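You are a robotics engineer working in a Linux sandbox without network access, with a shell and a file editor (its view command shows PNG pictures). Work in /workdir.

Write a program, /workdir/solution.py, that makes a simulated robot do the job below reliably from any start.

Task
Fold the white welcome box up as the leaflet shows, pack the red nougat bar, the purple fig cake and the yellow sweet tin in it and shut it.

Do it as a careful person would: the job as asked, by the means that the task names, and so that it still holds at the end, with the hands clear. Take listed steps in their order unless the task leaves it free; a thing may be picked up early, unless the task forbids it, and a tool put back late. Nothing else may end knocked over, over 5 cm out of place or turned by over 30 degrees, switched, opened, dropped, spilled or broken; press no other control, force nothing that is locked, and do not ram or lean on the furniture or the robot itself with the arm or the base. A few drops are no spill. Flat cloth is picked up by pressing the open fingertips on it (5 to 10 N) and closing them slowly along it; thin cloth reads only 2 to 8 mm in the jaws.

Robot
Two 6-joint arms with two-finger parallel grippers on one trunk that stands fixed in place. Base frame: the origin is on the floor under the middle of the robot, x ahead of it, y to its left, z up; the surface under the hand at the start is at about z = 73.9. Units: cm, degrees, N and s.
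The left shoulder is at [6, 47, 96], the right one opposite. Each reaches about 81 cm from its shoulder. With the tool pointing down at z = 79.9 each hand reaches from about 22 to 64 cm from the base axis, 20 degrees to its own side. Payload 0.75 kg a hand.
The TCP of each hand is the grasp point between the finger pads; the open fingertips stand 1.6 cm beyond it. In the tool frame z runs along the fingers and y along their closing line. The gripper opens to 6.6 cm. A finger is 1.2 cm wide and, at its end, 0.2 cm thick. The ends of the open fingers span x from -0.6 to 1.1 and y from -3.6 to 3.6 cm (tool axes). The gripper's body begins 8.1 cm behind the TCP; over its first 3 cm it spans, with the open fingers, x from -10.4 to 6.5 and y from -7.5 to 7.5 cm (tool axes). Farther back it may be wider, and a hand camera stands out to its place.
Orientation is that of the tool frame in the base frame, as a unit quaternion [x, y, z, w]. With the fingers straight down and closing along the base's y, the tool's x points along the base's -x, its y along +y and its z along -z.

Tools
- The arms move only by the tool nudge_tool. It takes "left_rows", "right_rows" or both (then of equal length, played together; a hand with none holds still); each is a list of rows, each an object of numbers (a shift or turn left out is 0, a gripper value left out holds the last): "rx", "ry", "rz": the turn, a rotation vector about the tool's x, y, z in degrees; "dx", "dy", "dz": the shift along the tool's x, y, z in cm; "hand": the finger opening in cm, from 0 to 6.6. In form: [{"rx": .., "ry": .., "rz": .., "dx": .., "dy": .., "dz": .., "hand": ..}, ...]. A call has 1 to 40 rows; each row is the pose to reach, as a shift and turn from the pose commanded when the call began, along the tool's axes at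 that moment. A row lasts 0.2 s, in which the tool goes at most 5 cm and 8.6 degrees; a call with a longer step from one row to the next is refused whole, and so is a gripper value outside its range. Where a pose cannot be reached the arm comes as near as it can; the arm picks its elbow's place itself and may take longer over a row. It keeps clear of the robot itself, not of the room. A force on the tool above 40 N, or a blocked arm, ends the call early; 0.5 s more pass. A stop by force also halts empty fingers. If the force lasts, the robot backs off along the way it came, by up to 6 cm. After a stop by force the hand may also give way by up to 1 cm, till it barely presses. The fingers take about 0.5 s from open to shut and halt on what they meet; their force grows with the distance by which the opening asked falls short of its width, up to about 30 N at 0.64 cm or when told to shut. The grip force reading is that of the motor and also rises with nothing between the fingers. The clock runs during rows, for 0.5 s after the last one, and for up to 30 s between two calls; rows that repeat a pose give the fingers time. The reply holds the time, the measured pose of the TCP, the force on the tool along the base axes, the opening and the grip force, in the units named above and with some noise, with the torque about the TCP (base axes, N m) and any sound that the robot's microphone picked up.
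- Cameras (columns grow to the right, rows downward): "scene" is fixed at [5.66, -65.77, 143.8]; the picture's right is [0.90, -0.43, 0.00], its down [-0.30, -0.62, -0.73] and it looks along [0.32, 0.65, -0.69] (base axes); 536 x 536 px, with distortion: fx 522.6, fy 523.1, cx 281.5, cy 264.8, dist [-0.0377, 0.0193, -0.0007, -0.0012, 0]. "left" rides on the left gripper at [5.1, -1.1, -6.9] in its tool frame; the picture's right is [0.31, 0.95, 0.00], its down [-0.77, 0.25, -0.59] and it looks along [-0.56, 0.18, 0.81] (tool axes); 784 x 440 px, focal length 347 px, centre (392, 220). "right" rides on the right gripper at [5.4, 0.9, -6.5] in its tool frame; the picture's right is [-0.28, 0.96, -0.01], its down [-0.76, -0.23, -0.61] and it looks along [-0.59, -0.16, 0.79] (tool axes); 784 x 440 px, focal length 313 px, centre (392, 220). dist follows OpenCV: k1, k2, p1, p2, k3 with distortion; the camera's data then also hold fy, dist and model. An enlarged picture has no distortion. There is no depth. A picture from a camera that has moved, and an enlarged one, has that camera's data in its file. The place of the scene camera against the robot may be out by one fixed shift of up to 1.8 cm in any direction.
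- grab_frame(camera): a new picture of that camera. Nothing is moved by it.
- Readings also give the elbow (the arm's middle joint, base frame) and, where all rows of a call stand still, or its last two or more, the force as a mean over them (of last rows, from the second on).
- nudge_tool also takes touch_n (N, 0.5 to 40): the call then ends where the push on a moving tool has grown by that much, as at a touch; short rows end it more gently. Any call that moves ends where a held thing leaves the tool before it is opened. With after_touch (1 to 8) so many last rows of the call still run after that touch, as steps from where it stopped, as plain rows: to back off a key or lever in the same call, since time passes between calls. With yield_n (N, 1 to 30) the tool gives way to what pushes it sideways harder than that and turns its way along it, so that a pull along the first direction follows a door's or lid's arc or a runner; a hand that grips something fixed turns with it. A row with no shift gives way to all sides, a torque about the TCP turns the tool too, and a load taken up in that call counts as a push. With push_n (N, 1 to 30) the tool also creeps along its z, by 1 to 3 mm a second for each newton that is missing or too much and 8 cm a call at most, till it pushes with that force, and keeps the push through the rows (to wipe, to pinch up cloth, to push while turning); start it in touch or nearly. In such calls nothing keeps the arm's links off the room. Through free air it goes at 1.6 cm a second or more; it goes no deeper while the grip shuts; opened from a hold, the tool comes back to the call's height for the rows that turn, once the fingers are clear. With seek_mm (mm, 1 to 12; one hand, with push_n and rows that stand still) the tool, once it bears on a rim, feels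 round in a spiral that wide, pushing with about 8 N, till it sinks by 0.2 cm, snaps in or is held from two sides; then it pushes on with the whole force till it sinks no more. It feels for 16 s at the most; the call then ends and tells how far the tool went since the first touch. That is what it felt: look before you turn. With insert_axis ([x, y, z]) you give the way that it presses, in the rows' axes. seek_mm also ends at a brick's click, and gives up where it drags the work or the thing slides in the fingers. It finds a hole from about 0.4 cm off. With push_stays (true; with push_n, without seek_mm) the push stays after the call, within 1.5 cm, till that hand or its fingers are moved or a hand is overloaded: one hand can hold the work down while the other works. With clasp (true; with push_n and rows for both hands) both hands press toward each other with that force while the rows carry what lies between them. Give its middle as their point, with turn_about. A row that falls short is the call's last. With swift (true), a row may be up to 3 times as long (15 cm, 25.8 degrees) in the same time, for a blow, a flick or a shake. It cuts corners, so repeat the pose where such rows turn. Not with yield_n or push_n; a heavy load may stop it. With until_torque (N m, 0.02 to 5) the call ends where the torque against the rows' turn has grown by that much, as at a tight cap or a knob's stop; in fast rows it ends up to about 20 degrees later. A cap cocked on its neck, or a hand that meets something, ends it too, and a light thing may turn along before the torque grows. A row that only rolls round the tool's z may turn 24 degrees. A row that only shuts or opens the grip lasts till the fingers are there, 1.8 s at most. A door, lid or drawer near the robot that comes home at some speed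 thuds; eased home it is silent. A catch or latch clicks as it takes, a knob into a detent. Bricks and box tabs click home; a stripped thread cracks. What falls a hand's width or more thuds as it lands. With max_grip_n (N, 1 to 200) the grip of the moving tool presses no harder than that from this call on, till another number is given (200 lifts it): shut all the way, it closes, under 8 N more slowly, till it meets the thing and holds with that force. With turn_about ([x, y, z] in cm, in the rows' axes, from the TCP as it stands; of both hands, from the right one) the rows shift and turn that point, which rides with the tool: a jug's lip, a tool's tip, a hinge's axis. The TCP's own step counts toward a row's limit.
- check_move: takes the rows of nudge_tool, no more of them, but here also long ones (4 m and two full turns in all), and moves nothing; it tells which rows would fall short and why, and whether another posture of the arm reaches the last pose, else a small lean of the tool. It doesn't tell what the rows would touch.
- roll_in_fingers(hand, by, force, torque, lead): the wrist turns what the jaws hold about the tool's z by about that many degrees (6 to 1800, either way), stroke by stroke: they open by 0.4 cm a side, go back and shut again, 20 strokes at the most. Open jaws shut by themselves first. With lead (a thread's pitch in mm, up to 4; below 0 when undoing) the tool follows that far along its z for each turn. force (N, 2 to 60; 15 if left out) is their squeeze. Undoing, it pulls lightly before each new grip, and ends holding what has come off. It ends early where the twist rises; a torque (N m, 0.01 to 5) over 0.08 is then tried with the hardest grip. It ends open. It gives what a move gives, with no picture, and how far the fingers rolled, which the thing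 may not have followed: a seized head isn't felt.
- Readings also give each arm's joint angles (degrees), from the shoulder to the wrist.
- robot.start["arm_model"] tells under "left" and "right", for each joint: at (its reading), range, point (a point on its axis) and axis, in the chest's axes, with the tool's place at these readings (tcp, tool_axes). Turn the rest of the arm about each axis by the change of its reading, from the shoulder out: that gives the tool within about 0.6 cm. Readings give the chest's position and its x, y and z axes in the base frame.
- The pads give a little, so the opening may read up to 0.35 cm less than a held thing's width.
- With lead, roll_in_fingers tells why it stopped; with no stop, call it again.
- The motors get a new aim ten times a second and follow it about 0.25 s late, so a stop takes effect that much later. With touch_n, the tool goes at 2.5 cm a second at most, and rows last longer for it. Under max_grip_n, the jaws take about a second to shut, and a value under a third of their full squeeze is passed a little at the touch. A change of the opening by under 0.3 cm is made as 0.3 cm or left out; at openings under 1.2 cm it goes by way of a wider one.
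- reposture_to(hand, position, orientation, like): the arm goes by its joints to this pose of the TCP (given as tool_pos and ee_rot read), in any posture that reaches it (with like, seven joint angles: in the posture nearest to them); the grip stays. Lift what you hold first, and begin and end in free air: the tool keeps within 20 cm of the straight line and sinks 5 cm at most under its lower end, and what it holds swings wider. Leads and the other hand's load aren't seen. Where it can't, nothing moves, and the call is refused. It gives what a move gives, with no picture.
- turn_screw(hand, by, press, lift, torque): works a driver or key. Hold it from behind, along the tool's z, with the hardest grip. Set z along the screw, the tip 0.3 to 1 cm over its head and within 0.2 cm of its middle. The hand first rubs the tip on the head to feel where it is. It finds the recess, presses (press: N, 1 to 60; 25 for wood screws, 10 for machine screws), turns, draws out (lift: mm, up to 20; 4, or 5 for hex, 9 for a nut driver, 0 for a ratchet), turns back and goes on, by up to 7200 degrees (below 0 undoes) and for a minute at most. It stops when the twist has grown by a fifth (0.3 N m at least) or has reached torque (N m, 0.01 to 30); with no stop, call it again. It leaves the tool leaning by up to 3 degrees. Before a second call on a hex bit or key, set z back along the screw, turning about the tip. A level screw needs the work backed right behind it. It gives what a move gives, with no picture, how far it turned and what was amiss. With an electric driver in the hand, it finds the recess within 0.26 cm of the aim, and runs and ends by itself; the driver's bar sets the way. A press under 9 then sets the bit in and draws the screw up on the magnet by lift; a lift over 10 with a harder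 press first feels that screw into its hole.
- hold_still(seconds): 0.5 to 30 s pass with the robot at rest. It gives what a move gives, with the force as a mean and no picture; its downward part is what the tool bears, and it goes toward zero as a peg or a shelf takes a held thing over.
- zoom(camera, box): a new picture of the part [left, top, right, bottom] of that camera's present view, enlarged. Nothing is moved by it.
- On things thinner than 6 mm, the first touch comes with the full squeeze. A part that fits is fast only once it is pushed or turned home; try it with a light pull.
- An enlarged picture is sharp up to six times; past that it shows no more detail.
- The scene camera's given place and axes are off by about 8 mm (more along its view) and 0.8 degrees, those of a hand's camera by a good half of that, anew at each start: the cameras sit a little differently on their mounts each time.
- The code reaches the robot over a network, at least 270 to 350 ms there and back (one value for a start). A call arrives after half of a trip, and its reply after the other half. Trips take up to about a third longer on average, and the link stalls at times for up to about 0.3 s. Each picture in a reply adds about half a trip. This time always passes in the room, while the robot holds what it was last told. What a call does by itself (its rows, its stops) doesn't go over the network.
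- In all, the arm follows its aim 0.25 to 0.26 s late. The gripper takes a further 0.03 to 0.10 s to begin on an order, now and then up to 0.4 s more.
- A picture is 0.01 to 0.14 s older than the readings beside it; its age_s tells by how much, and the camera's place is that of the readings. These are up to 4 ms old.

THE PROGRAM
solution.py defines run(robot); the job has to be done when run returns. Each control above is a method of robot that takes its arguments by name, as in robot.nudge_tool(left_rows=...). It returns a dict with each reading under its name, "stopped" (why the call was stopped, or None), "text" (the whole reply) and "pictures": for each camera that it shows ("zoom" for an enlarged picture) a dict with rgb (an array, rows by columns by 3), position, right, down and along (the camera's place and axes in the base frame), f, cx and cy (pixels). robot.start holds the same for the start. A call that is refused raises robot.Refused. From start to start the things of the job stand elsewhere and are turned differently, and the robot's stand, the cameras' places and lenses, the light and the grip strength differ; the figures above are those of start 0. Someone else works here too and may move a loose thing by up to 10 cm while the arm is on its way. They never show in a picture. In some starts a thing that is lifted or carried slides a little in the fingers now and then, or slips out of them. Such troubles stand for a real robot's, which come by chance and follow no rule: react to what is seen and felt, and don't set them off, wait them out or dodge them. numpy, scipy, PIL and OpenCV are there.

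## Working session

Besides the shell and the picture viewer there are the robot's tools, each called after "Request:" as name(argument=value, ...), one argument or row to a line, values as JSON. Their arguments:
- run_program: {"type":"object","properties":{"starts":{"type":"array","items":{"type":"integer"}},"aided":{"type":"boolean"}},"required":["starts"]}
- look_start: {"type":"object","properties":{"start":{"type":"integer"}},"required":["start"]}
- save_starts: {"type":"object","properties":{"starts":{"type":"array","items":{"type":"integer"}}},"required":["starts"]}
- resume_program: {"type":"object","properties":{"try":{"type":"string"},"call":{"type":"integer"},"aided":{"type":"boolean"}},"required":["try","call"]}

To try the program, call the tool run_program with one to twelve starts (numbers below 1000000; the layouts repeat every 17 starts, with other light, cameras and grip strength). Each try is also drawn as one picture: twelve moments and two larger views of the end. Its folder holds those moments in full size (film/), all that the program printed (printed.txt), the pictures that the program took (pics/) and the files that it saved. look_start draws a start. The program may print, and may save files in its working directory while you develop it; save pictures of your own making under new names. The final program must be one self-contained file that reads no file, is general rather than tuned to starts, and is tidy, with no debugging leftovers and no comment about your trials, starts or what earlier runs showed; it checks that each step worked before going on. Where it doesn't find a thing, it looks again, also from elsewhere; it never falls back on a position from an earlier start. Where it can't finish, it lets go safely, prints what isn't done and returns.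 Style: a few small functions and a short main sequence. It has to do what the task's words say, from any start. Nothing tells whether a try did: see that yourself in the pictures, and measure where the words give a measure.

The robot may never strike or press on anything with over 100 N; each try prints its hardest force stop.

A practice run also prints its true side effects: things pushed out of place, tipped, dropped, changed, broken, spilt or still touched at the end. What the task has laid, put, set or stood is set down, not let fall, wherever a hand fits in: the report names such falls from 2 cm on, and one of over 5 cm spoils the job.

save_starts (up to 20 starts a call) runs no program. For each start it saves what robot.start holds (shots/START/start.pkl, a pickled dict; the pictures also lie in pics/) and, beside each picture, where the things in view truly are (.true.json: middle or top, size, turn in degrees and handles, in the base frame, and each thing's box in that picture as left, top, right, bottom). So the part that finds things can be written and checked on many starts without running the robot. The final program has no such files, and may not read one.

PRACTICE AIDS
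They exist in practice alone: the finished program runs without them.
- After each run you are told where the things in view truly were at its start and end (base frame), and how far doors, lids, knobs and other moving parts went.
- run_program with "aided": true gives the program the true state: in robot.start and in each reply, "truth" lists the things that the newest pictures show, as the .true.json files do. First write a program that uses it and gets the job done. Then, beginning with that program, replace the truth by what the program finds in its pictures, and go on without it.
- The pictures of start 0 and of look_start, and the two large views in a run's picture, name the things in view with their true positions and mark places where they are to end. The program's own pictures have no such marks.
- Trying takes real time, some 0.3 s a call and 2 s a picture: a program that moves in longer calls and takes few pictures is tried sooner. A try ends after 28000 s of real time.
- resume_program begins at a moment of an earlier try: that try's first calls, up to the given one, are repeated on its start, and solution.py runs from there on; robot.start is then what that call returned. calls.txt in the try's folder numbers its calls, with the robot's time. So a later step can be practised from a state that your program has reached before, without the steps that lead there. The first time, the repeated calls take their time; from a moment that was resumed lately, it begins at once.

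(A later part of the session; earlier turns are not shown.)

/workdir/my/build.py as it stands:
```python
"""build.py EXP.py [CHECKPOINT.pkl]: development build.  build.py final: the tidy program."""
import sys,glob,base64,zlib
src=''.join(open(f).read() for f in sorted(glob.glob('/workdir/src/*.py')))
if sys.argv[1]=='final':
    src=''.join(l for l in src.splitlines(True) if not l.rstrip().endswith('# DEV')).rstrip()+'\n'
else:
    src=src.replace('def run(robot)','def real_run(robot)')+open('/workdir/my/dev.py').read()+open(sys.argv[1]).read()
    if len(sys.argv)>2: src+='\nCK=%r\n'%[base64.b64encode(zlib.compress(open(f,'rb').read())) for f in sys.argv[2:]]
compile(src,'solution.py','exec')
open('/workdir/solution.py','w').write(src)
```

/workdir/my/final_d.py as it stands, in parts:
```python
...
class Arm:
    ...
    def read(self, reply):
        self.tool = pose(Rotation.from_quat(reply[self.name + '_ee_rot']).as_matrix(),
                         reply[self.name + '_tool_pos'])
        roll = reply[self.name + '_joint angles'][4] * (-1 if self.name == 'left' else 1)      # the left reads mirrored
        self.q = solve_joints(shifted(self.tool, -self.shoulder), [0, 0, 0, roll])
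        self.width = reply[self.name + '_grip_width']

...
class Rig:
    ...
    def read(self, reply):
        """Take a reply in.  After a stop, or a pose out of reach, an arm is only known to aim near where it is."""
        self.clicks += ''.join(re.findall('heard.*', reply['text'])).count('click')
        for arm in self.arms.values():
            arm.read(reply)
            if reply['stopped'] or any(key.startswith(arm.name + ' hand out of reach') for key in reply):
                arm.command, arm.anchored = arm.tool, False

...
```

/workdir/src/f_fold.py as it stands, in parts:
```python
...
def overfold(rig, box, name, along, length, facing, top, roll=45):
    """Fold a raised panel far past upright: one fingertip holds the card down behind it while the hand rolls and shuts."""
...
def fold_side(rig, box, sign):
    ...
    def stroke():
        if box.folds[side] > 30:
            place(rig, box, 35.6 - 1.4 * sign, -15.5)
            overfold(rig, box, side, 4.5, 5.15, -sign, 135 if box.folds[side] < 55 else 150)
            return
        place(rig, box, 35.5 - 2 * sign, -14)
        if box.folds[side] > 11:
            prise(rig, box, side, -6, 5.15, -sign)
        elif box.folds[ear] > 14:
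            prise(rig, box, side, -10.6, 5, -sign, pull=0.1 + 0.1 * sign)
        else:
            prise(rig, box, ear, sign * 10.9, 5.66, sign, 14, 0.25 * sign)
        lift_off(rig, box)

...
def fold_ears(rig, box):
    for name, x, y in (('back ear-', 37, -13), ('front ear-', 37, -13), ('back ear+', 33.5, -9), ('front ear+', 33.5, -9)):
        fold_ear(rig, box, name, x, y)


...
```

```bash
cd /workdir && python3 - <<E
s=open('/tmp/f_fold.bak').read()
s=s.replace("35.6 - 1.4 * sign, -15.5","35.6 - 1.4 * sign, -13.5 - 2 * sign").replace("35.5 - 2 * sign, -14","35.5 - 2 * sign, -12 - 2 * sign").replace("37, -13)","37, -10.5)")
s=s.replace("overfold(rig, box, side, 4.5, 5.15","overfold(rig, box, side, 2.5 + 2 * sign, 5.15")
open('src/f_fold.py','w').write(s)
E
diff /tmp/f_fold.bak src/f_fold.py; LIM=2.5 python3 my/dry.py 1 2 runs/078_start212/ck_0.pkl 2>&1| cut -c1-150 | awk '!s[$0]++' | tail -22; python3 my/dry.py 2 2 runs/078_start212/ck_0.pkl -v | grep 'tuck_ear' | cut -c1-170
```

```text
234,235c234,235
<             place(rig, box, 35.6 - 1.4 * sign, -15.5)
<             overfold(rig, box, side, 4.5, 5.15, -sign, 135 if box.folds[side] < 55 else 150)
---
>             place(rig, box, 35.6 - 1.4 * sign, -13.5 - 2 * sign)
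>             overfold(rig, box, side, 2.5 + 2 * sign, 5.15, -sign, 135 if box.folds[side] < 55 else 150)
237c237
<         place(rig, box, 35.5 - 2 * sign, -14)
---
>         place(rig, box, 35.5 - 2 * sign, -12 - 2 * sign)
291c291
<     for name, x, y in (('back ear-', 37, -13), ('front ear-', 37, -13), ('back ear+', 33.5, -9), ('front ear+', 33.5, -9)):
---
>     for name, x, y in (('back ear-', 37, -10.5), ('front ear-', 37, -10.5), ('back ear+', 33.5, -9), ('front ear+', 33.5, -9)):
fold_sides>fold_side>prise r 24 table=2.0 body=1.9floor 
fold_sides>fold_side>prise r 16 table=2.0 body=2.0floor 
fold_sides>fold_side>prise r 24 table=2.0 body=2.0floor 
fold_sides>fold_side>lift_off>pin>travel l 16 ball=1.5 
fold_sides>fold_side>lift_off>pin l 6 ball=1.5 
fold_sides>fold_side>lift_off l 4 ball=1.5 
fold_sides>fold_side>overfold>travel r 12 fing=0.5side- 
fold_sides>fold_side>overfold r 21 table=2.2 body=1.0side+ 
fold_sides>fold_side>overfold r 18 table=2.1 body=1.0side+ right room=8 [ 42.  62.  55.  32.  98. -55.] 
-- fold the ears in 319
fold_ears>fold_ear>pin>travel l 15 ball=2.4 
fold_ears>fold_ear>pin l 6 ball=1.5 
fold_ears>fold_ear>tuck_ear>travel r 20 plat=2.1 fing=0.2side- 
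fold_ears>fold_ear>tuck_ear>travel l 20 plat=2.1 fing=0.2side- 
fold_ears>fold_ear>place>slide r 7 body=1.9back ear- 
fold_ears>fold_ear>place>slide r 3 body=1.9back ear- 
fold_ears>fold_ear>tuck_ear>travel r 29 leaf=1.6 fing=0.2side+ right pitch=2 
fold_ears>fold_ear>tucked>look>withdraw>travel r 24  right pitch=2 
fold_ears>fold_ear>tuck_ear>travel l 20 ball=0.2 leaf=1.6 fing=0.2side+ 
fold_ears>fold_ear>tuck_ear l 26 ball=0.3 
fold_ears>fold_ear>tuck_ear l 15 ball=1.6 
time [439.5]
fold_ears>fold_ear>tuck_ear>travel r 20 plat=1.6 fing=0.2side- [[50, 15, 133, 23, 19, 38]]
fold_ears>fold_ear>tuck_ear r 26  [[49, 18, 127, 22, 22, -52]]
fold_ears>fold_ear>tuck_ear r 15  [[47, 9, 129, 18, 29, 3]]
fold_ears>fold_ear>tuck_ear>travel l 20 plat=1.6 fing=0.2side- [[-67, 38, 89, -4, 40, -75]]
fold_ears>fold_ear>tuck_ear l 26  [[-65, 42, 80, -4, 45, 15]]
fold_ears>fold_ear>tuck_ear l 15  [[-64, 35, 85, -4, 47, -36]]
fold_ears>fold_ear>tuck_ear>travel r 29 leaf=1.6 fing=0.2side+ right pitch=2 [[31, 37, 91, -156, -48, 9]]
fold_ears>fold_ear>tuck_ear r 26  [[35, 34, 95, -156, -45, 101]]
fold_ears>fold_ear>tuck_ear r 15  [[32, 28, 97, -157, -50, 48]]
fold_ears>fold_ear>tuck_ear>travel l 20 ball=0.2 leaf=1.6 fing=0.2side+ [[-46, 59, 47, -14, 68, 140]]
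fold_ears>fold_ear>tuck_ear l 26 ball=0.3 [[-50, 58, 49, -14, 67, 48]]
fold_ears>fold_ear>tuck_ear l 15 ball=1.6 [[-48, 50, 56, -14, 67, 102]]
```

```bash
cd /workdir && python3 my/build.py final && cp solution.py my/final_e.py && rm -rf my/src_e && cp -r src my/src_e && diff my/final_d.py my/final_e.py
```

```text
1007,1008c1007,1008
<             place(rig, box, 35.6 - 1.4 * sign, -15.5)
<             overfold(rig, box, side, 4.5, 5.15, -sign, 135 if box.folds[side] < 55 else 150)
---
>             place(rig, box, 35.6 - 1.4 * sign, -13.5 - 2 * sign)
>             overfold(rig, box, side, 2.5 + 2 * sign, 5.15, -sign, 135 if box.folds[side] < 55 else 150)
1010c1010
<         place(rig, box, 35.5 - 2 * sign, -14)
---
>         place(rig, box, 35.5 - 2 * sign, -12 - 2 * sign)
1063c1063
<     for name, x, y in (('back ear-', 37, -13), ('front ear-', 37, -13), ('back ear+', 33.5, -9), ('front ear+', 33.5, -9)):
---
>     for name, x, y in (('back ear-', 37, -10.5), ('front ear-', 37, -10.5), ('back ear+', 33.5, -9), ('front ear+', 33.5, -9)):
```

Request:
run_program(
  starts=[605,554,607],
  aided=false,
)

```text
start 605: the program ran to its end; ended at 1815 s after 693 calls; force stops 1, the hardest at 40 N; side effects: none; picture: runs/096_start605/film.png
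truly, at the start (base frame, cm): white welcome box middle [30.9, -18.3, 74.8], turned 141.0 degrees; red nougat bar middle [50.1, 22.8, 75.6], turned 39.0 degrees; white welcome box inside top [30.8, -18.4, 75.0], turned 141.0 degrees; purple fig cake middle [43.3, 8.0, 75.7], turned 11.0 degrees; yellow sweet tin middle [48.7, -1.2, 75.7], turned 70.0 degrees; white welcome box left side middle [39.2, -25.0, 74.8], turned to -0.0 degrees (shut 90.0, open 0.0); white welcome box front wall middle [38.0, -9.6, 74.8], turned to -0.0 degrees (shut 90.0, open 0.0); white welcome box left front ear middle [46.3, -16.3, 74.8], turned to -0.0 degrees (shut 90.0, open 0.0); white welcome box wall top middle [39.8, -7.3, 74.8], turned to -0.0 degrees (shut 90.0, open 0.0); white welcome box inner wall middle [41.6, -5.1, 74.8], turned to -0.0 degrees (shut 90.0, open 0.0); white welcome box left back ear middle [32.1, -33.7, 74.8], turned to 0.0 degrees (shut 90.0, open 0.0); white welcome box back wall middle [23.8, -27.0, 74.8], turned to -0.0 degrees (shut 90.0, open 0.0); white welcome box right front ear middle [29.7, -2.8, 74.8], turned to -0.0 degrees (shut 90.0, open 0.0); box leaflet middle [54.4, -41.0, 87.9], turned -139.0 degrees; white welcome box lid middle [17.1, -35.3, 74.8], turned to 0.0 degrees (shut 90.0, open 0.0); white welcome box left lid wing middle [24.4, -41.7, 74.8], turned to 0.0 degrees (shut 90.0, open 0.0)
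truly, at the end (base frame, cm): white welcome box wall top middle [36.2, 10.1, 79.9], turned to 87.0 degrees (shut 90.0, open 0.0); white welcome box front wall middle [36.1, 10.4, 77.4], turned to 89.4 degrees (shut 90.0, open 0.0); white welcome box inner wall middle [36.2, 9.7, 77.4], turned to 92.2 degrees (shut 90.0, open 0.0); white welcome box lid flap middle [36.2, 9.2, 77.1], turned to 85.1 degrees (shut 90.0, open 0.0); white welcome box lid middle [36.5, 1.0, 79.6], turned to 94.6 degrees (shut 90.0, open 0.0); white welcome box right side middle [28.3, 1.4, 77.4], turned to 89.6 degrees (shut 90.0, open 0.0); white welcome box right lid wing middle [28.9, 1.0, 77.6], turned to 93.9 degrees (shut 90.0, open 0.0); box leaflet middle [57.5, -43.9, 87.9], turned -131.0 degrees; white welcome box left lid wing middle [44.0, 1.5, 77.6], turned to 93.8 degrees (shut 90.0, open 0.0); white welcome box left side middle [44.6, 2.0, 77.4], turned to 89.7 degrees (shut 90.0, open 0.0); white welcome box back wall middle [36.8, -7.0, 77.4], turned to 87.7 degrees (shut 90.0, open 0.0); tennis ball middle [70.4, 8.6, 78.4], turned 7.0 degrees; blue trinket dish middle [70.4, 8.6, 75.7], turned -173.0 degrees
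truly, parts that move: white welcome box left side turns from 90 (shut) to 0 (open) degrees: -0 at the start, -0.1 to 136.1 on the way, 89.7 at the end; white welcome box front wall turns from 90 (shut) to 0 (open) degrees: -0 at the start, -0 to 90.6 on the way, 89.4 at the end; white welcome box left front ear turns from 90 (shut) to 0 (open) degrees: -0 at the start, -3.6 to 153.5 on the way, 89.6 at the end; white welcome box wall top turns from 90 (shut) to 0 (open) degrees: -0 at the start, -0.1 to 97.2 on the way, 87 at the end; white welcome box inner wall turns from 90 (shut) to 0 (open) degrees: -0 at the start, -0.1 to 100.7 on the way, 92.2 at the end; white welcome box left back ear turns from 90 (shut) to 0 (open) degrees: 0 at the start, -2.9 to 159.8 on the way, 89.5 at the end; white welcome box back wall turns from 90 (shut) to 0 (open) degrees: -0 at the start, -9.3 to 90.5 on the way, 87.7 at the end; white welcome box right front ear turns from 90 (shut) to 0 (open) degrees: -0 at the start, -1.4 to 161.9 on the way, 89.6 at the end
The box is folded, packed and shut.

start 554: the program ran to its end; ended at 1820 s after 690 calls; force stops 0; side effects: none; picture: runs/096_start554/film.png
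truly, at the start (base frame, cm): white welcome box middle [30.9, -18.3, 73.9], turned 141.0 degrees; red nougat bar middle [50.1, 22.8, 74.7], turned 39.0 degrees; purple fig cake middle [43.3, 8.1, 74.8], turned 11.0 degrees; yellow sweet tin middle [48.7, -1.2, 74.8], turned 70.0 degrees; white welcome box left side middle [39.2, -25.0, 73.9], turned to -0.0 degrees (shut 90.0, open 0.0); white welcome box left front ear middle [46.3, -16.3, 73.9], turned to -0.0 degrees (shut 90.0, open 0.0); white welcome box front wall middle [38.0, -9.6, 73.9], turned to -0.0 degrees (shut 90.0, open 0.0); white welcome box wall top middle [39.8, -7.3, 73.9], turned to -0.0 degrees (shut 90.0, open 0.0); white welcome box left back ear middle [32.2, -33.7, 73.9], turned to 0.0 degrees (shut 90.0, open 0.0); white welcome box inner wall middle [41.6, -5.1, 73.9], turned to -0.0 degrees (shut 90.0, open 0.0); box leaflet middle [54.4, -41.0, 87.0], turned -139.0 degrees; white welcome box back wall middle [23.8, -27.0, 73.9], turned to -0.0 degrees (shut 90.0, open 0.0); white welcome box right front ear middle [29.7, -2.8, 73.9], turned to -0.0 degrees (shut 90.0, open 0.0); white welcome box right side middle [22.6, -11.5, 73.9], turned to -0.0 degrees (shut 90.0, open 0.0); white welcome box left lid wing middle [24.4, -41.7, 73.9], turned to 0.0 degrees (shut 90.0, open 0.0); white welcome box lid middle [17.1, -35.3, 73.9], turned to 0.0 degrees (shut 90.0, open 0.0)
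truly, at the end (base frame, cm): white welcome box wall top middle [35.8, 10.2, 79.0], turned to 87.4 degrees (shut 90.0, open 0.0); white welcome box front wall middle [35.8, 10.5, 76.5], turned to 89.4 degrees (shut 90.0, open 0.0); white welcome box inner wall middle [35.8, 9.8, 76.5], turned to 91.8 degrees (shut 90.0, open 0.0); white welcome box lid flap middle [35.9, 9.3, 76.2], turned to 85.1 degrees (shut 90.0, open 0.0); white welcome box lid middle [36.3, 1.1, 78.7], turned to 94.6 degrees (shut 90.0, open 0.0); white welcome box right side middle [28.1, 1.4, 76.5], turned to 89.6 degrees (shut 90.0, open 0.0); white welcome box right lid wing middle [28.8, 1.0, 76.7], turned to 95.9 degrees (shut 90.0, open 0.0); box leaflet middle [57.6, -44.0, 87.0], turned -130.0 degrees; white welcome box left lid wing middle [43.8, 1.8, 76.7], turned to 95.6 degrees (shut 90.0, open 0.0); white welcome box left side middle [44.4, 2.3, 76.5], turned to 89.7 degrees (shut 90.0, open 0.0); white welcome box back wall middle [36.8, -6.9, 76.5], turned to 87.7 degrees (shut 90.0, open 0.0); tennis ball middle [70.3, 8.7, 77.5], turned 7.0 degrees; blue trinket dish middle [70.3, 8.7, 74.8], turned -173.0 degrees
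truly, parts that move: white welcome box left side turns from 90 (shut) to 0 (open) degrees: -0 at the start, -0.1 to 139.3 on the way, 89.7 at the end; white welcome box left front ear turns from 90 (shut) to 0 (open) degrees: -0 at the start, -9.4 to 161.9 on the way, 89.6 at the end; white welcome box front wall turns from 90 (shut) to 0 (open) degrees: -0 at the start, -0 to 90.6 on the way, 89.4 at the end; white welcome box wall top turns from 90 (shut) to 0 (open) degrees: -0 at the start, -0 to 96.4 on the way, 87.4 at the end; white welcome box left back ear turns from 90 (shut) to 0 (open) degrees: 0 at the start, -10.4 to 161.4 on the way, 89.6 at the end; white welcome box inner wall turns from 90 (shut) to 0 (open) degrees: -0 at the start, -0 to 99.9 on the way, 91.8 at the end; white welcome box back wall turns from 90 (shut) to 0 (open) degrees: -0 at the start, -9.9 to 90.5 on the way, 87.7 at the end; white welcome box right front ear turns from 90 (shut) to 0 (open) degrees: -0 at the start, -4.7 to 162 on the way, 89.6 at the end
The box is folded, packed and shut.

start 607: the program ran to its end; ended at 1864 s after 681 calls; force stops 0; side effects: none; picture: runs/096_start607/film.png
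truly, at the start (base frame, cm): white welcome box middle [32.3, -22.4, 73.5], turned -161.0 degrees; red nougat bar middle [23.7, 2.5, 74.3], turned 150.0 degrees; white welcome box inside top [32.3, -22.6, 73.7], turned -161.0 degrees; purple fig cake middle [34.0, 11.5, 74.4], turned 117.0 degrees; yellow sweet tin middle [47.8, -2.0, 74.4], turned -72.0 degrees; white welcome box left back ear middle [46.1, -29.5, 73.5], turned to 0.0 degrees (shut 90.0, open 0.0); white welcome box back wall middle [36.0, -33.1, 73.5], turned to -0.0 degrees (shut 90.0, open 0.0); white welcome box left lid wing middle [48.7, -40.3, 73.5], turned to 0.0 degrees (shut 90.0, open 0.0); white welcome box lid middle [39.4, -43.2, 73.5], turned to 0.0 degrees (shut 90.0, open 0.0); box leaflet middle [63.9, -41.5, 86.7], turned -84.0 degrees; tennis ball middle [49.9, 16.0, 77.1], turned 43.0 degrees; white welcome box left side middle [42.4, -18.9, 73.5], turned to -0.0 degrees (shut 90.0, open 0.0); white welcome box inner wall middle [26.8, -6.4, 73.5], turned to -0.0 degrees (shut 90.0, open 0.0); white welcome box left front ear middle [38.7, -8.3, 73.5], turned to -0.0 degrees (shut 90.0, open 0.0); white welcome box right back ear middle [25.8, -36.5, 73.5], turned to 0.0 degrees (shut 90.0, open 0.0); white welcome box wall top middle [27.7, -9.1, 73.5], turned to -0.0 degrees (shut 90.0, open 0.0)
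truly, at the end (base frame, cm): white welcome box wall top middle [35.5, 9.9, 78.7], turned to 87.6 degrees (shut 90.0, open 0.0); white welcome box front wall middle [35.4, 10.2, 76.1], turned to 89.4 degrees (shut 90.0, open 0.0); white welcome box inner wall middle [35.5, 9.5, 76.2], turned to 91.6 degrees (shut 90.0, open 0.0); white welcome box lid flap middle [35.5, 9.0, 75.9], turned to 85.1 degrees (shut 90.0, open 0.0); white welcome box lid middle [35.8, 0.8, 78.3], turned to 94.6 degrees (shut 90.0, open 0.0); tennis ball middle [49.9, 16.0, 77.1], turned 43.0 degrees; white welcome box right side middle [27.6, 1.2, 76.1], turned to 89.8 degrees (shut 90.0, open 0.0); white welcome box right lid wing middle [28.3, 0.8, 76.3], turned to 94.2 degrees (shut 90.0, open 0.0); blue trinket dish middle [49.9, 16.0, 74.4], turned -137.0 degrees; white welcome box left side middle [43.9, 1.9, 76.1], turned to 89.7 degrees (shut 90.0, open 0.0); box leaflet middle [63.9, -41.5, 86.7], turned -84.0 degrees; white welcome box back wall middle [36.1, -7.2, 76.1], turned to 87.7 degrees (shut 90.0, open 0.0)
truly, parts that move: white welcome box left back ear turns from 90 (shut) to 0 (open) degrees: 0 at the start, -12.3 to 159.2 on the way, 89.5 at the end; white welcome box back wall turns from 90 (shut) to 0 (open) degrees: -0 at the start, -9.5 to 90.5 on the way, 87.7 at the end; white welcome box left lid wing turns from 90 (shut) to 0 (open) degrees: 0 at the start, 0 to 172 on the way, 96.6 at the end; white welcome box lid turns from 90 (shut) to 0 (open) degrees: 0 at the start, -6.1 to 94.6 on the way, 94.6 at the end; white welcome box left side turns from 90 (shut) to 0 (open) degrees: -0 at the start, -0.1 to 142.3 on the way, 89.7 at the end; white welcome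 box inner wall turns from 90 (shut) to 0 (open) degrees: -0 at the start, -0 to 99.6 on the way, 91.6 at the end; white welcome box left front ear turns from 90 (shut) to 0 (open) degrees: -0 at the start, -11.3 to 163.1 on the way, 89.6 at the end; white welcome box right back ear turns from 90 (shut) to 0 (open) degrees: 0 at the start, -10.8 to 160 on the way, 89.5 at the end
The box is folded, packed and shut.
```

```bash
cd /workdir && python3 - <<E
s=open('src/f_fold.py').read()
s=s.replace("35.6 - 1.4 * sign, -13.5 - 2 * sign","35.6 - 1.4 * sign, -12 - sign")
s=s.replace("overfold(rig, box, side, 2.5 + 2 * sign, 5.15","overfold(rig, box, side, 1 + sign, 5.15")
open('src/f_fold.py','w').write(s)
E
diff /tmp/f_fold.bak src/f_fold.py | grep '^>'; LIM=2.5 python3 my/dry.py 1 1 runs/078_start212/ck_0.pkl 2>&1| cut -c1-150 | grep overfold; grep -h -A1 '^over side' runs/094_start*/log.txt | grep see | awk '{print $(NF-1),$NF}' | tr '\n' ';'
```

```text
>             place(rig, box, 35.6 - 1.4 * sign, -12 - sign)
>             overfold(rig, box, side, 1 + sign, 5.15, -sign, 135 if box.folds[side] < 55 else 150)
>         place(rig, box, 35.5 - 2 * sign, -12 - 2 * sign)
>     for name, x, y in (('back ear-', 37, -10.5), ('front ear-', 37, -10.5), ('back ear+', 33.5, -9), ('front ear+', 33.5, -9)):
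fold_sides>fold_side>overfold>travel r 13 fing=0.5side+ 
fold_sides>fold_side>overfold r 21 table=1.7 body=1.7floor 
fold_sides>fold_side>overfold r 19 table=1.7 body=1.7floor 
fold_sides>fold_side>overfold>travel r 12 fing=0.5side+ 
fold_sides>fold_side>overfold r 21 table=2.2 body=2.2floor 
fold_sides>fold_side>overfold r 18 table=2.1 body=2.2floor 
fold_sides>fold_side>overfold>travel r 12 fing=0.5side- 
fold_sides>fold_side>overfold r 21 table=1.7 body=1.7floor 
fold_sides>fold_side>overfold r 19 table=1.7 body=1.7floor 
fold_sides>fold_side>overfold>travel r 12 fing=0.5side- 
fold_sides>fold_side>overfold r 21 table=2.2 body=1.0side+ 
fold_sides>fold_side>overfold r 18 table=2.1 body=1.0side+ 
side+=67 backE+=12;side+=76 backE+=2;side-=70 backE-=11;side-=76/80 backE-=-3;side+=68 backE+=11;side+=81 backE+=-3;side-=71 backE-=10;frontE-=0/-6 backE-=-0;side+=68 backE+=10;side+=72 backE+=9;side+=81 backE+=-4;side-=71 backE-=10;side-=75 backE-=-1;side+=69 backE+=11;side+=72 backE+=10;side+=79 backE+=-3;side-=66 backE-=11;side-=77 backE-=-3;side+=64 backE+=11;side+=78 backE+=0;side-=70 backE-=11;side-=81 backE-=-4;side+=66 backE+=11;side+=78 backE+=3;side-=68 backE-=12;side-=72 backE-=4;side-=78 backE-=-4;
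```

```bash
cd /workdir && python3 my/build.py final && cp solution.py my/final_f.py && rm -rf my/src_f && cp -r src my/src_f && diff my/final_e.py my/final_f.py
```

```text
1007,1008c1007,1008
<             place(rig, box, 35.6 - 1.4 * sign, -13.5 - 2 * sign)
<             overfold(rig, box, side, 2.5 + 2 * sign, 5.15, -sign, 135 if box.folds[side] < 55 else 150)
---
>             place(rig, box, 35.6 - 1.4 * sign, -12 - sign)
>             overfold(rig, box, side, 1 + sign, 5.15, -sign, 135 if box.folds[side] < 55 else 150)
```

Request:
run_program(
  starts=[605,612,613,614,615,616,617,618,619,620,621,622],
  aided=false,
)

```text
start 605: the program ran to its end; ended at 168 s after 80 calls; force stops 0; side effects: none; picture: runs/097_start605/film.png
truly, at the start (base frame, cm): white welcome box middle [30.9, -18.3, 74.8], turned 141.0 degrees; red nougat bar middle [50.1, 22.8, 75.6], turned 39.0 degrees; white welcome box inside top [30.8, -18.4, 75.0], turned 141.0 degrees; purple fig cake middle [43.3, 8.0, 75.7], turned 11.0 degrees; yellow sweet tin middle [48.7, -1.2, 75.7], turned 70.0 degrees; white welcome box left side middle [39.2, -25.0, 74.8], turned to -0.0 degrees (shut 90.0, open 0.0); white welcome box front wall middle [38.0, -9.6, 74.8], turned to -0.0 degrees (shut 90.0, open 0.0); white welcome box left front ear middle [46.3, -16.3, 74.8], turned to -0.0 degrees (shut 90.0, open 0.0); white welcome box wall top middle [39.8, -7.3, 74.8], turned to -0.0 degrees (shut 90.0, open 0.0); white welcome box inner wall middle [41.6, -5.1, 74.8], turned to -0.0 degrees (shut 90.0, open 0.0); white welcome box left back ear middle [32.1, -33.7, 74.8], turned to 0.0 degrees (shut 90.0, open 0.0); white welcome box back wall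 middle [23.8, -27.0, 74.8], turned to -0.0 degrees (shut 90.0, open 0.0); white welcome box right front ear middle [29.7, -2.8, 74.8], turned to -0.0 degrees (shut 90.0, open 0.0); box leaflet middle [54.4, -41.0, 87.9], turned -139.0 degrees; white welcome box lid middle [17.1, -35.3, 74.8], turned to 0.0 degrees (shut 90.0, open 0.0); white welcome box left lid wing middle [24.4, -41.7, 74.8], turned to 0.0 degrees (shut 90.0, open 0.0)
truly, at the end (base frame, cm): white welcome box middle [30.9, -18.3, 74.8], turned 141.0 degrees; red nougat bar middle [49.8, 33.1, 75.6], turned 60.0 degrees; white welcome box inside top [30.8, -18.4, 75.0], turned 141.0 degrees; purple fig cake middle [53.0, 23.6, 75.7], turned 30.0 degrees; yellow sweet tin middle [56.9, -4.1, 75.7], turned 67.0 degrees; white welcome box left back ear middle [32.1, -33.7, 74.8], turned to 0.0 degrees (shut 90.0, open 0.0); box leaflet middle [54.4, -41.0, 87.9], turned -139.0 degrees; white welcome box left lid wing middle [24.4, -41.7, 74.8], turned to 0.0 degrees (shut 90.0, open 0.0); white welcome box back wall middle [23.8, -27.0, 74.8], turned to -0.0 degrees (shut 90.0, open 0.0); white welcome box left side middle [39.2, -25.0, 74.8], turned to -0.0 degrees (shut 90.0, open 0.0); white welcome box lid middle [17.1, -35.3, 74.8], turned to 0.0 degrees (shut 90.0, open 0.0); white welcome box inner wall middle [41.6, -5.1, 74.8], turned to -0.0 degrees (shut 90.0, open 0.0); tennis ball middle [70.4, 8.6, 78.4], turned 7.0 degrees; white welcome box right front ear middle [29.7, -2.8, 74.8], turned to -0.0 degrees (shut 90.0, open 0.0); white welcome box wall top middle [39.8, -7.3, 74.8], turned to -0.0 degrees (shut 90.0, open 0.0); white welcome box right back ear middle [15.5, -20.2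, 74.8], turned to 0.0 degrees (shut 90.0, open 0.0)
truly, parts that move: white welcome box left side turns from 90 (shut) to 0 (open) degrees: -0 at the start, -0 to -0 on the way, -0 at the end; white welcome box front wall turns from 90 (shut) to 0 (open) degrees: -0 at the start, -0 to -0 on the way, -0 at the end; white welcome box left front ear turns from 90 (shut) to 0 (open) degrees: -0 at the start, -0 to -0 on the way, -0 at the end; white welcome box wall top turns from 90 (shut) to 0 (open) degrees: -0 at the start, -0 to -0 on the way, -0 at the end; white welcome box inner wall turns from 90 (shut) to 0 (open) degrees: -0 at the start, -0 to -0 on the way, -0 at the end; white welcome box left back ear turns from 90 (shut) to 0 (open) degrees: 0 at the start, 0 to 0 on the way, 0 at the end; white welcome box back wall turns from 90 (shut) to 0 (open) degrees: -0 at the start, -0 to -0 on the way, -0 at the end; white welcome box right front ear turns from 90 (shut) to 0 (open) degrees: -0 at the start, -0 to -0 on the way, -0 at the end
Stopped, as the yellow sweet tin is out of reach. Not done: fold the sides up, fold the ears in, roll the front wall over, fold the wings and the flap in, raise the back wall and the lid, pack the sweets, shut the lid

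start 612: the program ran to its end; ended at 1806 s after 674 calls; force stops 0; side effects: none; picture: runs/097_start612/film.png
truly, at the start (base frame, cm): white welcome box middle [29.3, -5.9, 74.0], turned 151.0 degrees; red nougat bar middle [33.3, 34.6, 74.8], turned -46.0 degrees; white welcome box inside top [29.2, -6.1, 74.2], turned 151.0 degrees; purple fig cake middle [49.8, 8.0, 74.9], turned -93.0 degrees; yellow sweet tin middle [39.7, 20.4, 74.9], turned 60.0 degrees; white welcome box front wall middle [34.7, 3.9, 74.0], turned to -0.0 degrees (shut 90.0, open 0.0); white welcome box right side middle [19.9, -0.8, 74.0], turned to -0.0 degrees (shut 90.0, open 0.0); white welcome box wall top middle [36.1, 6.5, 74.0], turned to -0.0 degrees (shut 90.0, open 0.0); white welcome box right front ear middle [25.3, 9.1, 74.0], turned to -0.0 degrees (shut 90.0, open 0.0); white welcome box inner wall middle [37.5, 9.0, 74.0], turned to -0.0 degrees (shut 90.0, open 0.0); white welcome box left side middle [38.7, -11.1, 74.0], turned to -0.0 degrees (shut 90.0, open 0.0); white welcome box back wall middle [23.9, -15.8, 74.0], turned to -0.0 degrees (shut 90.0, open 0.0); white welcome box left front ear middle [44.1, -1.2, 74.0], turned to -0.0 degrees (shut 90.0, open 0.0); tennis ball middle [57.2, 23.2, 77.6], turned 145.0 degrees; white welcome box left back ear middle [33.3, -20.9, 74.0], turned to 0.0 degrees (shut 90.0, open 0.0); blue trinket dish middle [57.2, 23.2, 74.9], turned -35.0 degrees
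truly, at the end (base frame, cm): white welcome box middle [36.1, 1.8, 74.0], turned -177.0 degrees; white welcome box wall top middle [35.7, 10.2, 79.2], turned to 87.0 degrees (shut 90.0, open 0.0); white welcome box front wall middle [35.7, 10.5, 76.6], turned to 89.4 degrees (shut 90.0, open 0.0); white welcome box inner wall middle [35.7, 9.8, 76.7], turned to 92.2 degrees (shut 90.0, open 0.0); white welcome box lid middle [36.2, 1.1, 78.8], turned to 94.6 degrees (shut 90.0, open 0.0); white welcome box right side middle [28.0, 1.4, 76.6], turned to 89.9 degrees (shut 90.0, open 0.0); white welcome box right lid wing middle [28.6, 1.0, 76.8], turned to 94.2 degrees (shut 90.0, open 0.0); white welcome box left lid wing middle [43.6, 1.7, 76.8], turned to 96.0 degrees (shut 90.0, open 0.0); white welcome box left side middle [44.3, 2.2, 76.6], turned to 89.7 degrees (shut 90.0, open 0.0); tennis ball middle [57.2, 23.2, 77.6], turned 145.0 degrees; blue trinket dish middle [57.2, 23.2, 74.9], turned -35.0 degrees; white welcome box back wall middle [36.5, -6.9, 76.6], turned to 87.7 degrees (shut 90.0, open 0.0); box leaflet middle [64.1, -22.1, 87.2], turned -98.0 degrees
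truly, parts that move: white welcome box front wall turns from 90 (shut) to 0 (open) degrees: -0 at the start, -0.1 to 90.6 on the way, 89.4 at the end; white welcome box right side turns from 90 (shut) to 0 (open) degrees: -0 at the start, -0.5 to 136 on the way, 89.9 at the end; white welcome box wall top turns from 90 (shut) to 0 (open) degrees: -0 at the start, -0 to 97.1 on the way, 87 at the end; white welcome box right front ear turns from 90 (shut) to 0 (open) degrees: -0 at the start, -2.9 to 162 on the way, 89.6 at the end; white welcome box inner wall turns from 90 (shut) to 0 (open) degrees: -0 at the start, -0 to 100 on the way, 92.2 at the end; white welcome box left side turns from 90 (shut) to 0 (open) degrees: -0 at the start, -0.1 to 137.8 on the way, 89.7 at the end; white welcome box back wall turns from 90 (shut) to 0 (open) degrees: -0 at the start, -9.8 to 90.5 on the way, 87.7 at the end; white welcome box left front ear turns from 90 (shut) to 0 (open) degrees: -0 at the start, -6.2 to 161.6 on the way, 89.6 at the end
The box is folded, packed and shut.

start 613: the program ran to its end; ended at 1861 s after 689 calls; force stops 1, the hardest at 40 N; side effects: none; picture: runs/097_start613/film.png
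truly, at the start (base frame, cm): white welcome box middle [40.7, -24.0, 73.9], turned 162.0 degrees; red nougat bar middle [38.0, 25.9, 74.7], turned -131.0 degrees; white welcome box inside top [40.7, -24.1, 74.1], turned 162.0 degrees; purple fig cake middle [44.0, 9.7, 74.8], turned 175.0 degrees; yellow sweet tin middle [32.3, 7.5, 74.8], turned 10.0 degrees; white welcome box back wall middle [37.3, -34.7, 73.9], turned to -0.0 degrees (shut 90.0, open 0.0); white welcome box right side middle [30.5, -20.8, 73.9], turned to -0.0 degrees (shut 90.0, open 0.0); white welcome box right back ear middle [27.1, -31.4, 73.9], turned to 0.0 degrees (shut 90.0, open 0.0); white welcome box left side middle [50.9, -27.2, 73.9], turned to -0.0 degrees (shut 90.0, open 0.0); white welcome box left back ear middle [47.5, -37.9, 73.9], turned to 0.0 degrees (shut 90.0, open 0.0); white welcome box front wall middle [44.1, -13.3, 73.9], turned to -0.0 degrees (shut 90.0, open 0.0); white welcome box right front ear middle [33.9, -10.0, 73.9], turned to -0.0 degrees (shut 90.0, open 0.0); white welcome box wall top middle [45.0, -10.5, 73.9], turned to -0.0 degrees (shut 90.0, open 0.0); white welcome box inner wall middle [45.8, -7.8, 73.9], turned to -0.0 degrees (shut 90.0, open 0.0); white welcome box lid middle [34.1, -44.9, 73.9], turned to 0.0 degrees (shut 90.0, open 0.0); white welcome box left front ear middle [54.3, -16.5, 73.9], turned to -0.0 degrees (shut 90.0, open 0.0)
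truly, at the end (base frame, cm): white welcome box middle [36.1, 1.7, 73.9], turned -179.0 degrees; white welcome box wall top middle [36.0, 10.1, 79.0], turned to 86.6 degrees (shut 90.0, open 0.0); white welcome box front wall middle [36.0, 10.4, 76.5], turned to 89.4 degrees (shut 90.0, open 0.0); white welcome box inner wall middle [36.0, 9.7, 76.5], turned to 92.6 degrees (shut 90.0, open 0.0); white welcome box lid flap middle [36.0, 9.2, 76.2], turned to 85.1 degrees (shut 90.0, open 0.0); white welcome box lid middle [36.1, 1.0, 78.7], turned to 94.6 degrees (shut 90.0, open 0.0); white welcome box right side middle [28.0, 1.6, 76.5], turned to 89.9 degrees (shut 90.0, open 0.0); white welcome box right lid wing middle [28.8, 1.2, 76.7], turned to 99.7 degrees (shut 90.0, open 0.0); white welcome box left side middle [44.3, 1.9, 76.5], turned to 89.6 degrees (shut 90.0, open 0.0); white welcome box back wall middle [36.3, -7.0, 76.5], turned to 87.7 degrees (shut 90.0, open 0.0); tennis ball middle [60.6, 10.1, 77.5], turned 108.0 degrees; blue trinket dish middle [60.6, 10.1, 74.8], turned -72.0 degrees; box leaflet middle [73.9, -24.2, 87.0], turned -84.0 degrees
truly, parts that move: white welcome box back wall turns from 90 (shut) to 0 (open) degrees: -0 at the start, -9.5 to 90.5 on the way, 87.7 at the end; white welcome box right side turns from 90 (shut) to 0 (open) degrees: -0 at the start, -0 to 140.9 on the way, 89.9 at the end; white welcome box right back ear turns from 90 (shut) to 0 (open) degrees: 0 at the start, -13.2 to 150.8 on the way, 89.5 at the end; white welcome box left side turns from 90 (shut) to 0 (open) degrees: -0 at the start, -0.1 to 134.9 on the way, 89.6 at the end; white welcome box left back ear turns from 90 (shut) to 0 (open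) degrees: 0 at the start, -0.8 to 162.2 on the way, 89.5 at the end; white welcome box front wall turns from 90 (shut) to 0 (open) degrees: -0 at the start, -0 to 90.5 on the way, 89.4 at the end; white welcome box right front ear turns from 90 (shut) to 0 (open) degrees: -0 at the start, -12.4 to 155.5 on the way, 89.6 at the end; white welcome box wall top turns from 90 (shut) to 0 (open) degrees: -0 at the start, -0 to 97.7 on the way, 86.6 at the end
The box is folded, packed and shut.

start 614: the program ran to its end; ended at 1927 s after 734 calls; force stops 0; side effects: none; picture: runs/097_start614/film.png
truly, at the start (base frame, cm): white welcome box middle [43.4, -11.7, 73.9], turned 155.0 degrees; red nougat bar middle [33.3, 12.5, 74.7], turned -111.0 degrees; white welcome box inside top [43.3, -11.8, 74.1], turned 155.0 degrees; purple fig cake middle [47.6, 21.5, 74.8], turned 66.0 degrees; yellow sweet tin middle [40.0, 11.4, 74.8], turned 51.0 degrees; white welcome box right side middle [33.7, -7.2, 73.9], turned to -0.0 degrees (shut 90.0, open 0.0); white welcome box right back ear middle [29.0, -17.3, 73.9], turned to 0.0 degrees (shut 90.0, open 0.0); white welcome box back wall middle [38.7, -21.8, 73.9], turned to -0.0 degrees (shut 90.0, open 0.0); white welcome box right front ear middle [38.4, 3.1, 73.9], turned to -0.0 degrees (shut 90.0, open 0.0); white welcome box front wall middle [48.1, -1.5, 73.9], turned to -0.0 degrees (shut 90.0, open 0.0); white welcome box wall top middle [49.3, 1.2, 73.9], turned to -0.0 degrees (shut 90.0, open 0.0); white welcome box right lid wing middle [25.3, -27.8, 73.9], turned to 0.0 degrees (shut 90.0, open 0.0); white welcome box left side middle [53.1, -16.1, 73.9], turned to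 -0.0 degrees (shut 90.0, open 0.0); white welcome box inner wall middle [50.5, 3.7, 73.9], turned to -0.0 degrees (shut 90.0, open 0.0); white welcome box lid middle [34.2, -31.6, 73.9], turned to 0.0 degrees (shut 90.0, open 0.0); white welcome box left back ear middle [48.4, -26.3, 73.9], turned to 0.0 degrees (shut 90.0, open 0.0)
truly, at the end (base frame, cm): white welcome box middle [36.9, 2.4, 73.9], turned -178.0 degrees; white welcome box wall top middle [36.6, 10.8, 79.1], turned to 85.6 degrees (shut 90.0, open 0.0); white welcome box front wall middle [36.6, 11.1, 76.5], turned to 89.5 degrees (shut 90.0, open 0.0); white welcome box inner wall middle [36.7, 10.4, 76.6], turned to 93.6 degrees (shut 90.0, open 0.0); white welcome box lid middle [36.9, 1.7, 78.7], turned to 94.6 degrees (shut 90.0, open 0.0); white welcome box right side middle [28.7, 2.2, 76.5], turned to 90.1 degrees (shut 90.0, open 0.0); white welcome box right lid wing middle [29.4, 1.8, 76.7], turned to 95.0 degrees (shut 90.0, open 0.0); white welcome box left lid wing middle [44.4, 2.2, 76.7], turned to 94.5 degrees (shut 90.0, open 0.0); white welcome box left side middle [45.0, 2.7, 76.5], turned to 89.7 degrees (shut 90.0, open 0.0); white welcome box back wall middle [37.1, -6.3, 76.5], turned to 87.7 degrees (shut 90.0, open 0.0); tennis ball middle [65.9, 9.4, 77.5], turned 84.0 degrees; blue trinket dish middle [65.9, 9.4, 74.8], turned -96.0 degrees; box leaflet middle [79.1, -19.2, 87.1], turned -82.0 degrees
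truly, parts that move: white welcome box right side turns from 90 (shut) to 0 (open) degrees: -0 at the start, -0.6 to 140.8 on the way, 90.1 at the end; white welcome box right back ear turns from 90 (shut) to 0 (open) degrees: 0 at the start, -12.9 to 161.8 on the way, 89.5 at the end; white welcome box back wall turns from 90 (shut) to 0 (open) degrees: -0 at the start, -9.2 to 90.5 on the way, 87.7 at the end; white welcome box right front ear turns from 90 (shut) to 0 (open) degrees: -0 at the start, -11 to 160.6 on the way, 89.6 at the end; white welcome box front wall turns from 90 (shut) to 0 (open) degrees: -0 at the start, -0 to 90.6 on the way, 89.5 at the end; white welcome box wall top turns from 90 (shut) to 0 (open) degrees: -0 at the start, -0.1 to 97.5 on the way, 85.6 at the end; white welcome box right lid wing turns from 90 (shut) to 0 (open) degrees: 0 at the start, 0 to 172 on the way, 95 at the end; white welcome box left side turns from 90 (shut) to 0 (open) degrees: -0 at the start, -0.3 to 139.9 on the way, 89.7 at the end
The box is folded, packed and shut.

start 615: the program ran to its end; ended at 1826 s after 673 calls; force stops 0; side effects: none; picture: runs/097_start615/film.png
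truly, at the start (base frame, cm): white welcome box middle [31.2, -18.4, 74.4], turned 170.0 degrees; red nougat bar middle [22.5, 12.9, 75.2], turned 67.0 degrees; white welcome box inside top [31.2, -18.6, 74.6], turned 170.0 degrees; purple fig cake middle [37.6, 10.1, 75.3], turned 109.0 degrees; yellow sweet tin middle [40.5, 21.8, 75.3], turned 32.0 degrees; white welcome box left side middle [41.7, -20.3, 74.4], turned to -0.0 degrees (shut 90.0, open 0.0); white welcome box back wall middle [29.2, -29.4, 74.4], turned to -0.0 degrees (shut 90.0, open 0.0); white welcome box left back ear middle [39.7, -31.3, 74.4], turned to 0.0 degrees (shut 90.0, open 0.0); box leaflet middle [59.2, -30.4, 87.6], turned -93.0 degrees; white welcome box front wall middle [33.2, -7.4, 74.4], turned to -0.0 degrees (shut 90.0, open 0.0); white welcome box left front ear middle [43.7, -9.3, 74.4], turned to -0.0 degrees (shut 90.0, open 0.0); white welcome box right side middle [20.6, -16.5, 74.4], turned to -0.0 degrees (shut 90.0, open 0.0); white welcome box wall top middle [33.7, -4.5, 74.4], turned to -0.0 degrees (shut 90.0, open 0.0); white welcome box inner wall middle [34.2, -1.7, 74.4], turned to -0.0 degrees (shut 90.0, open 0.0); white welcome box right back ear middle [18.6, -27.5, 74.4], turned to 0.0 degrees (shut 90.0, open 0.0); white welcome box right front ear middle [22.7, -5.4, 74.4], turned to -0.0 degrees (shut 90.0, open 0.0)
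truly, at the end (base frame, cm): white welcome box wall top middle [36.2, 10.3, 79.6], turned to 87.7 degrees (shut 90.0, open 0.0); white welcome box front wall middle [36.1, 10.7, 77.0], turned to 89.4 degrees (shut 90.0, open 0.0); white welcome box inner wall middle [36.2, 9.9, 77.1], turned to 91.5 degrees (shut 90.0, open 0.0); white welcome box lid middle [36.3, 1.3, 79.2], turned to 94.6 degrees (shut 90.0, open 0.0); white welcome box right side middle [28.2, 1.8, 77.0], turned to 90.0 degrees (shut 90.0, open 0.0); white welcome box right lid wing middle [28.8, 1.4, 77.2], turned to 95.6 degrees (shut 90.0, open 0.0); box leaflet middle [59.2, -30.4, 87.6], turned -93.0 degrees; tennis ball middle [50.8, 12.6, 78.0], turned 106.0 degrees; white welcome box left lid wing middle [43.8, 1.7, 77.2], turned to 96.8 degrees (shut 90.0, open 0.0); white welcome box left side middle [44.5, 2.1, 77.0], turned to 89.6 degrees (shut 90.0, open 0.0); blue trinket dish middle [50.9, 12.7, 75.3], turned -74.0 degrees; white welcome box back wall middle [36.5, -6.8, 77.0], turned to 87.7 degrees (shut 90.0, open 0.0)
truly, parts that move: white welcome box left side turns from 90 (shut) to 0 (open) degrees: -0 at the start, -0.3 to 140.9 on the way, 89.6 at the end; white welcome box back wall turns from 90 (shut) to 0 (open) degrees: -0 at the start, -8.2 to 90.5 on the way, 87.7 at the end; white welcome box left back ear turns from 90 (shut) to 0 (open) degrees: 0 at the start, -9.8 to 159.2 on the way, 89.5 at the end; white welcome box front wall turns from 90 (shut) to 0 (open) degrees: -0 at the start, -0.3 to 90.6 on the way, 89.4 at the end; white welcome box left front ear turns from 90 (shut) to 0 (open) degrees: -0 at the start, -8.9 to 163.4 on the way, 89.6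 at the end; white welcome box right side turns from 90 (shut) to 0 (open) degrees: -0 at the start, -0 to 143.6 on the way, 90 at the end; white welcome box wall top turns from 90 (shut) to 0 (open) degrees: -0 at the start, -0.1 to 97 on the way, 87.7 at the end; white welcome box inner wall turns from 90 (shut) to 0 (open) degrees: -0 at the start, -0 to 105.2 on the way, 91.5 at the end
The box is folded, packed and shut.

start 616: the program ran to its end; ended at 1773 s after 665 calls; force stops 2, the hardest at 40 N; side effects: none; picture: runs/097_start616/film.png
truly, at the start (base frame, cm): white welcome box middle [36.8, -10.9, 73.4], turned -161.0 degrees; red nougat bar middle [28.2, 13.5, 74.2], turned -113.0 degrees; white welcome box inside top [36.8, -11.1, 73.6], turned -161.0 degrees; purple fig cake middle [42.7, 16.3, 74.3], turned 82.0 degrees; yellow sweet tin middle [43.0, 25.1, 74.3], turned -114.0 degrees; white welcome box inner wall middle [31.3, 5.1, 73.4], turned to -0.0 degrees (shut 90.0, open 0.0); white welcome box left front ear middle [43.2, 3.2, 73.4], turned to -0.0 degrees (shut 90.0, open 0.0); white welcome box wall top middle [32.2, 2.4, 73.4], turned to -0.0 degrees (shut 90.0, open 0.0); white welcome box front wall middle [33.1, -0.3, 73.4], turned to -0.0 degrees (shut 90.0, open 0.0); white welcome box right side middle [26.6, -14.4, 73.4], turned to -0.0 degrees (shut 90.0, open 0.0); white welcome box right front ear middle [23.0, -3.8, 73.4], turned to -0.0 degrees (shut 90.0, open 0.0); white welcome box right back ear middle [30.2, -25.0, 73.4], turned to 0.0 degrees (shut 90.0, open 0.0); white welcome box left side middle [46.9, -7.5, 73.4], turned to -0.0 degrees (shut 90.0, open 0.0); tennis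 ball middle [66.3, 24.0, 77.0], turned 59.0 degrees; white welcome box back wall middle [40.4, -21.6, 73.4], turned to -0.0 degrees (shut 90.0, open 0.0); blue trinket dish middle [66.3, 24.0, 74.3], turned -121.0 degrees
truly, at the end (base frame, cm): white welcome box wall top middle [36.4, 9.9, 78.5], turned to 87.5 degrees (shut 90.0, open 0.0); white welcome box front wall middle [36.4, 10.2, 76.0], turned to 89.4 degrees (shut 90.0, open 0.0); white welcome box inner wall middle [36.4, 9.5, 76.0], turned to 91.6 degrees (shut 90.0, open 0.0); white welcome box lid middle [36.7, 0.8, 78.2], turned to 94.6 degrees (shut 90.0, open 0.0); white welcome box right side middle [28.5, 1.3, 76.0], turned to 89.6 degrees (shut 90.0, open 0.0); white welcome box right lid wing middle [29.1, 0.8, 76.2], turned to 95.0 degrees (shut 90.0, open 0.0); white welcome box left lid wing middle [44.1, 1.3, 76.2], turned to 97.1 degrees (shut 90.0, open 0.0); white welcome box left side middle [44.8, 1.8, 76.0], turned to 89.6 degrees (shut 90.0, open 0.0); white welcome box back wall middle [36.9, -7.2, 76.0], turned to 87.7 degrees (shut 90.0, open 0.0); tennis ball middle [66.3, 24.0, 77.0], turned 59.0 degrees; blue trinket dish middle [66.3, 24.0, 74.3], turned -121.0 degrees; box leaflet middle [74.2, -10.8, 86.5], turned -100.0 degrees
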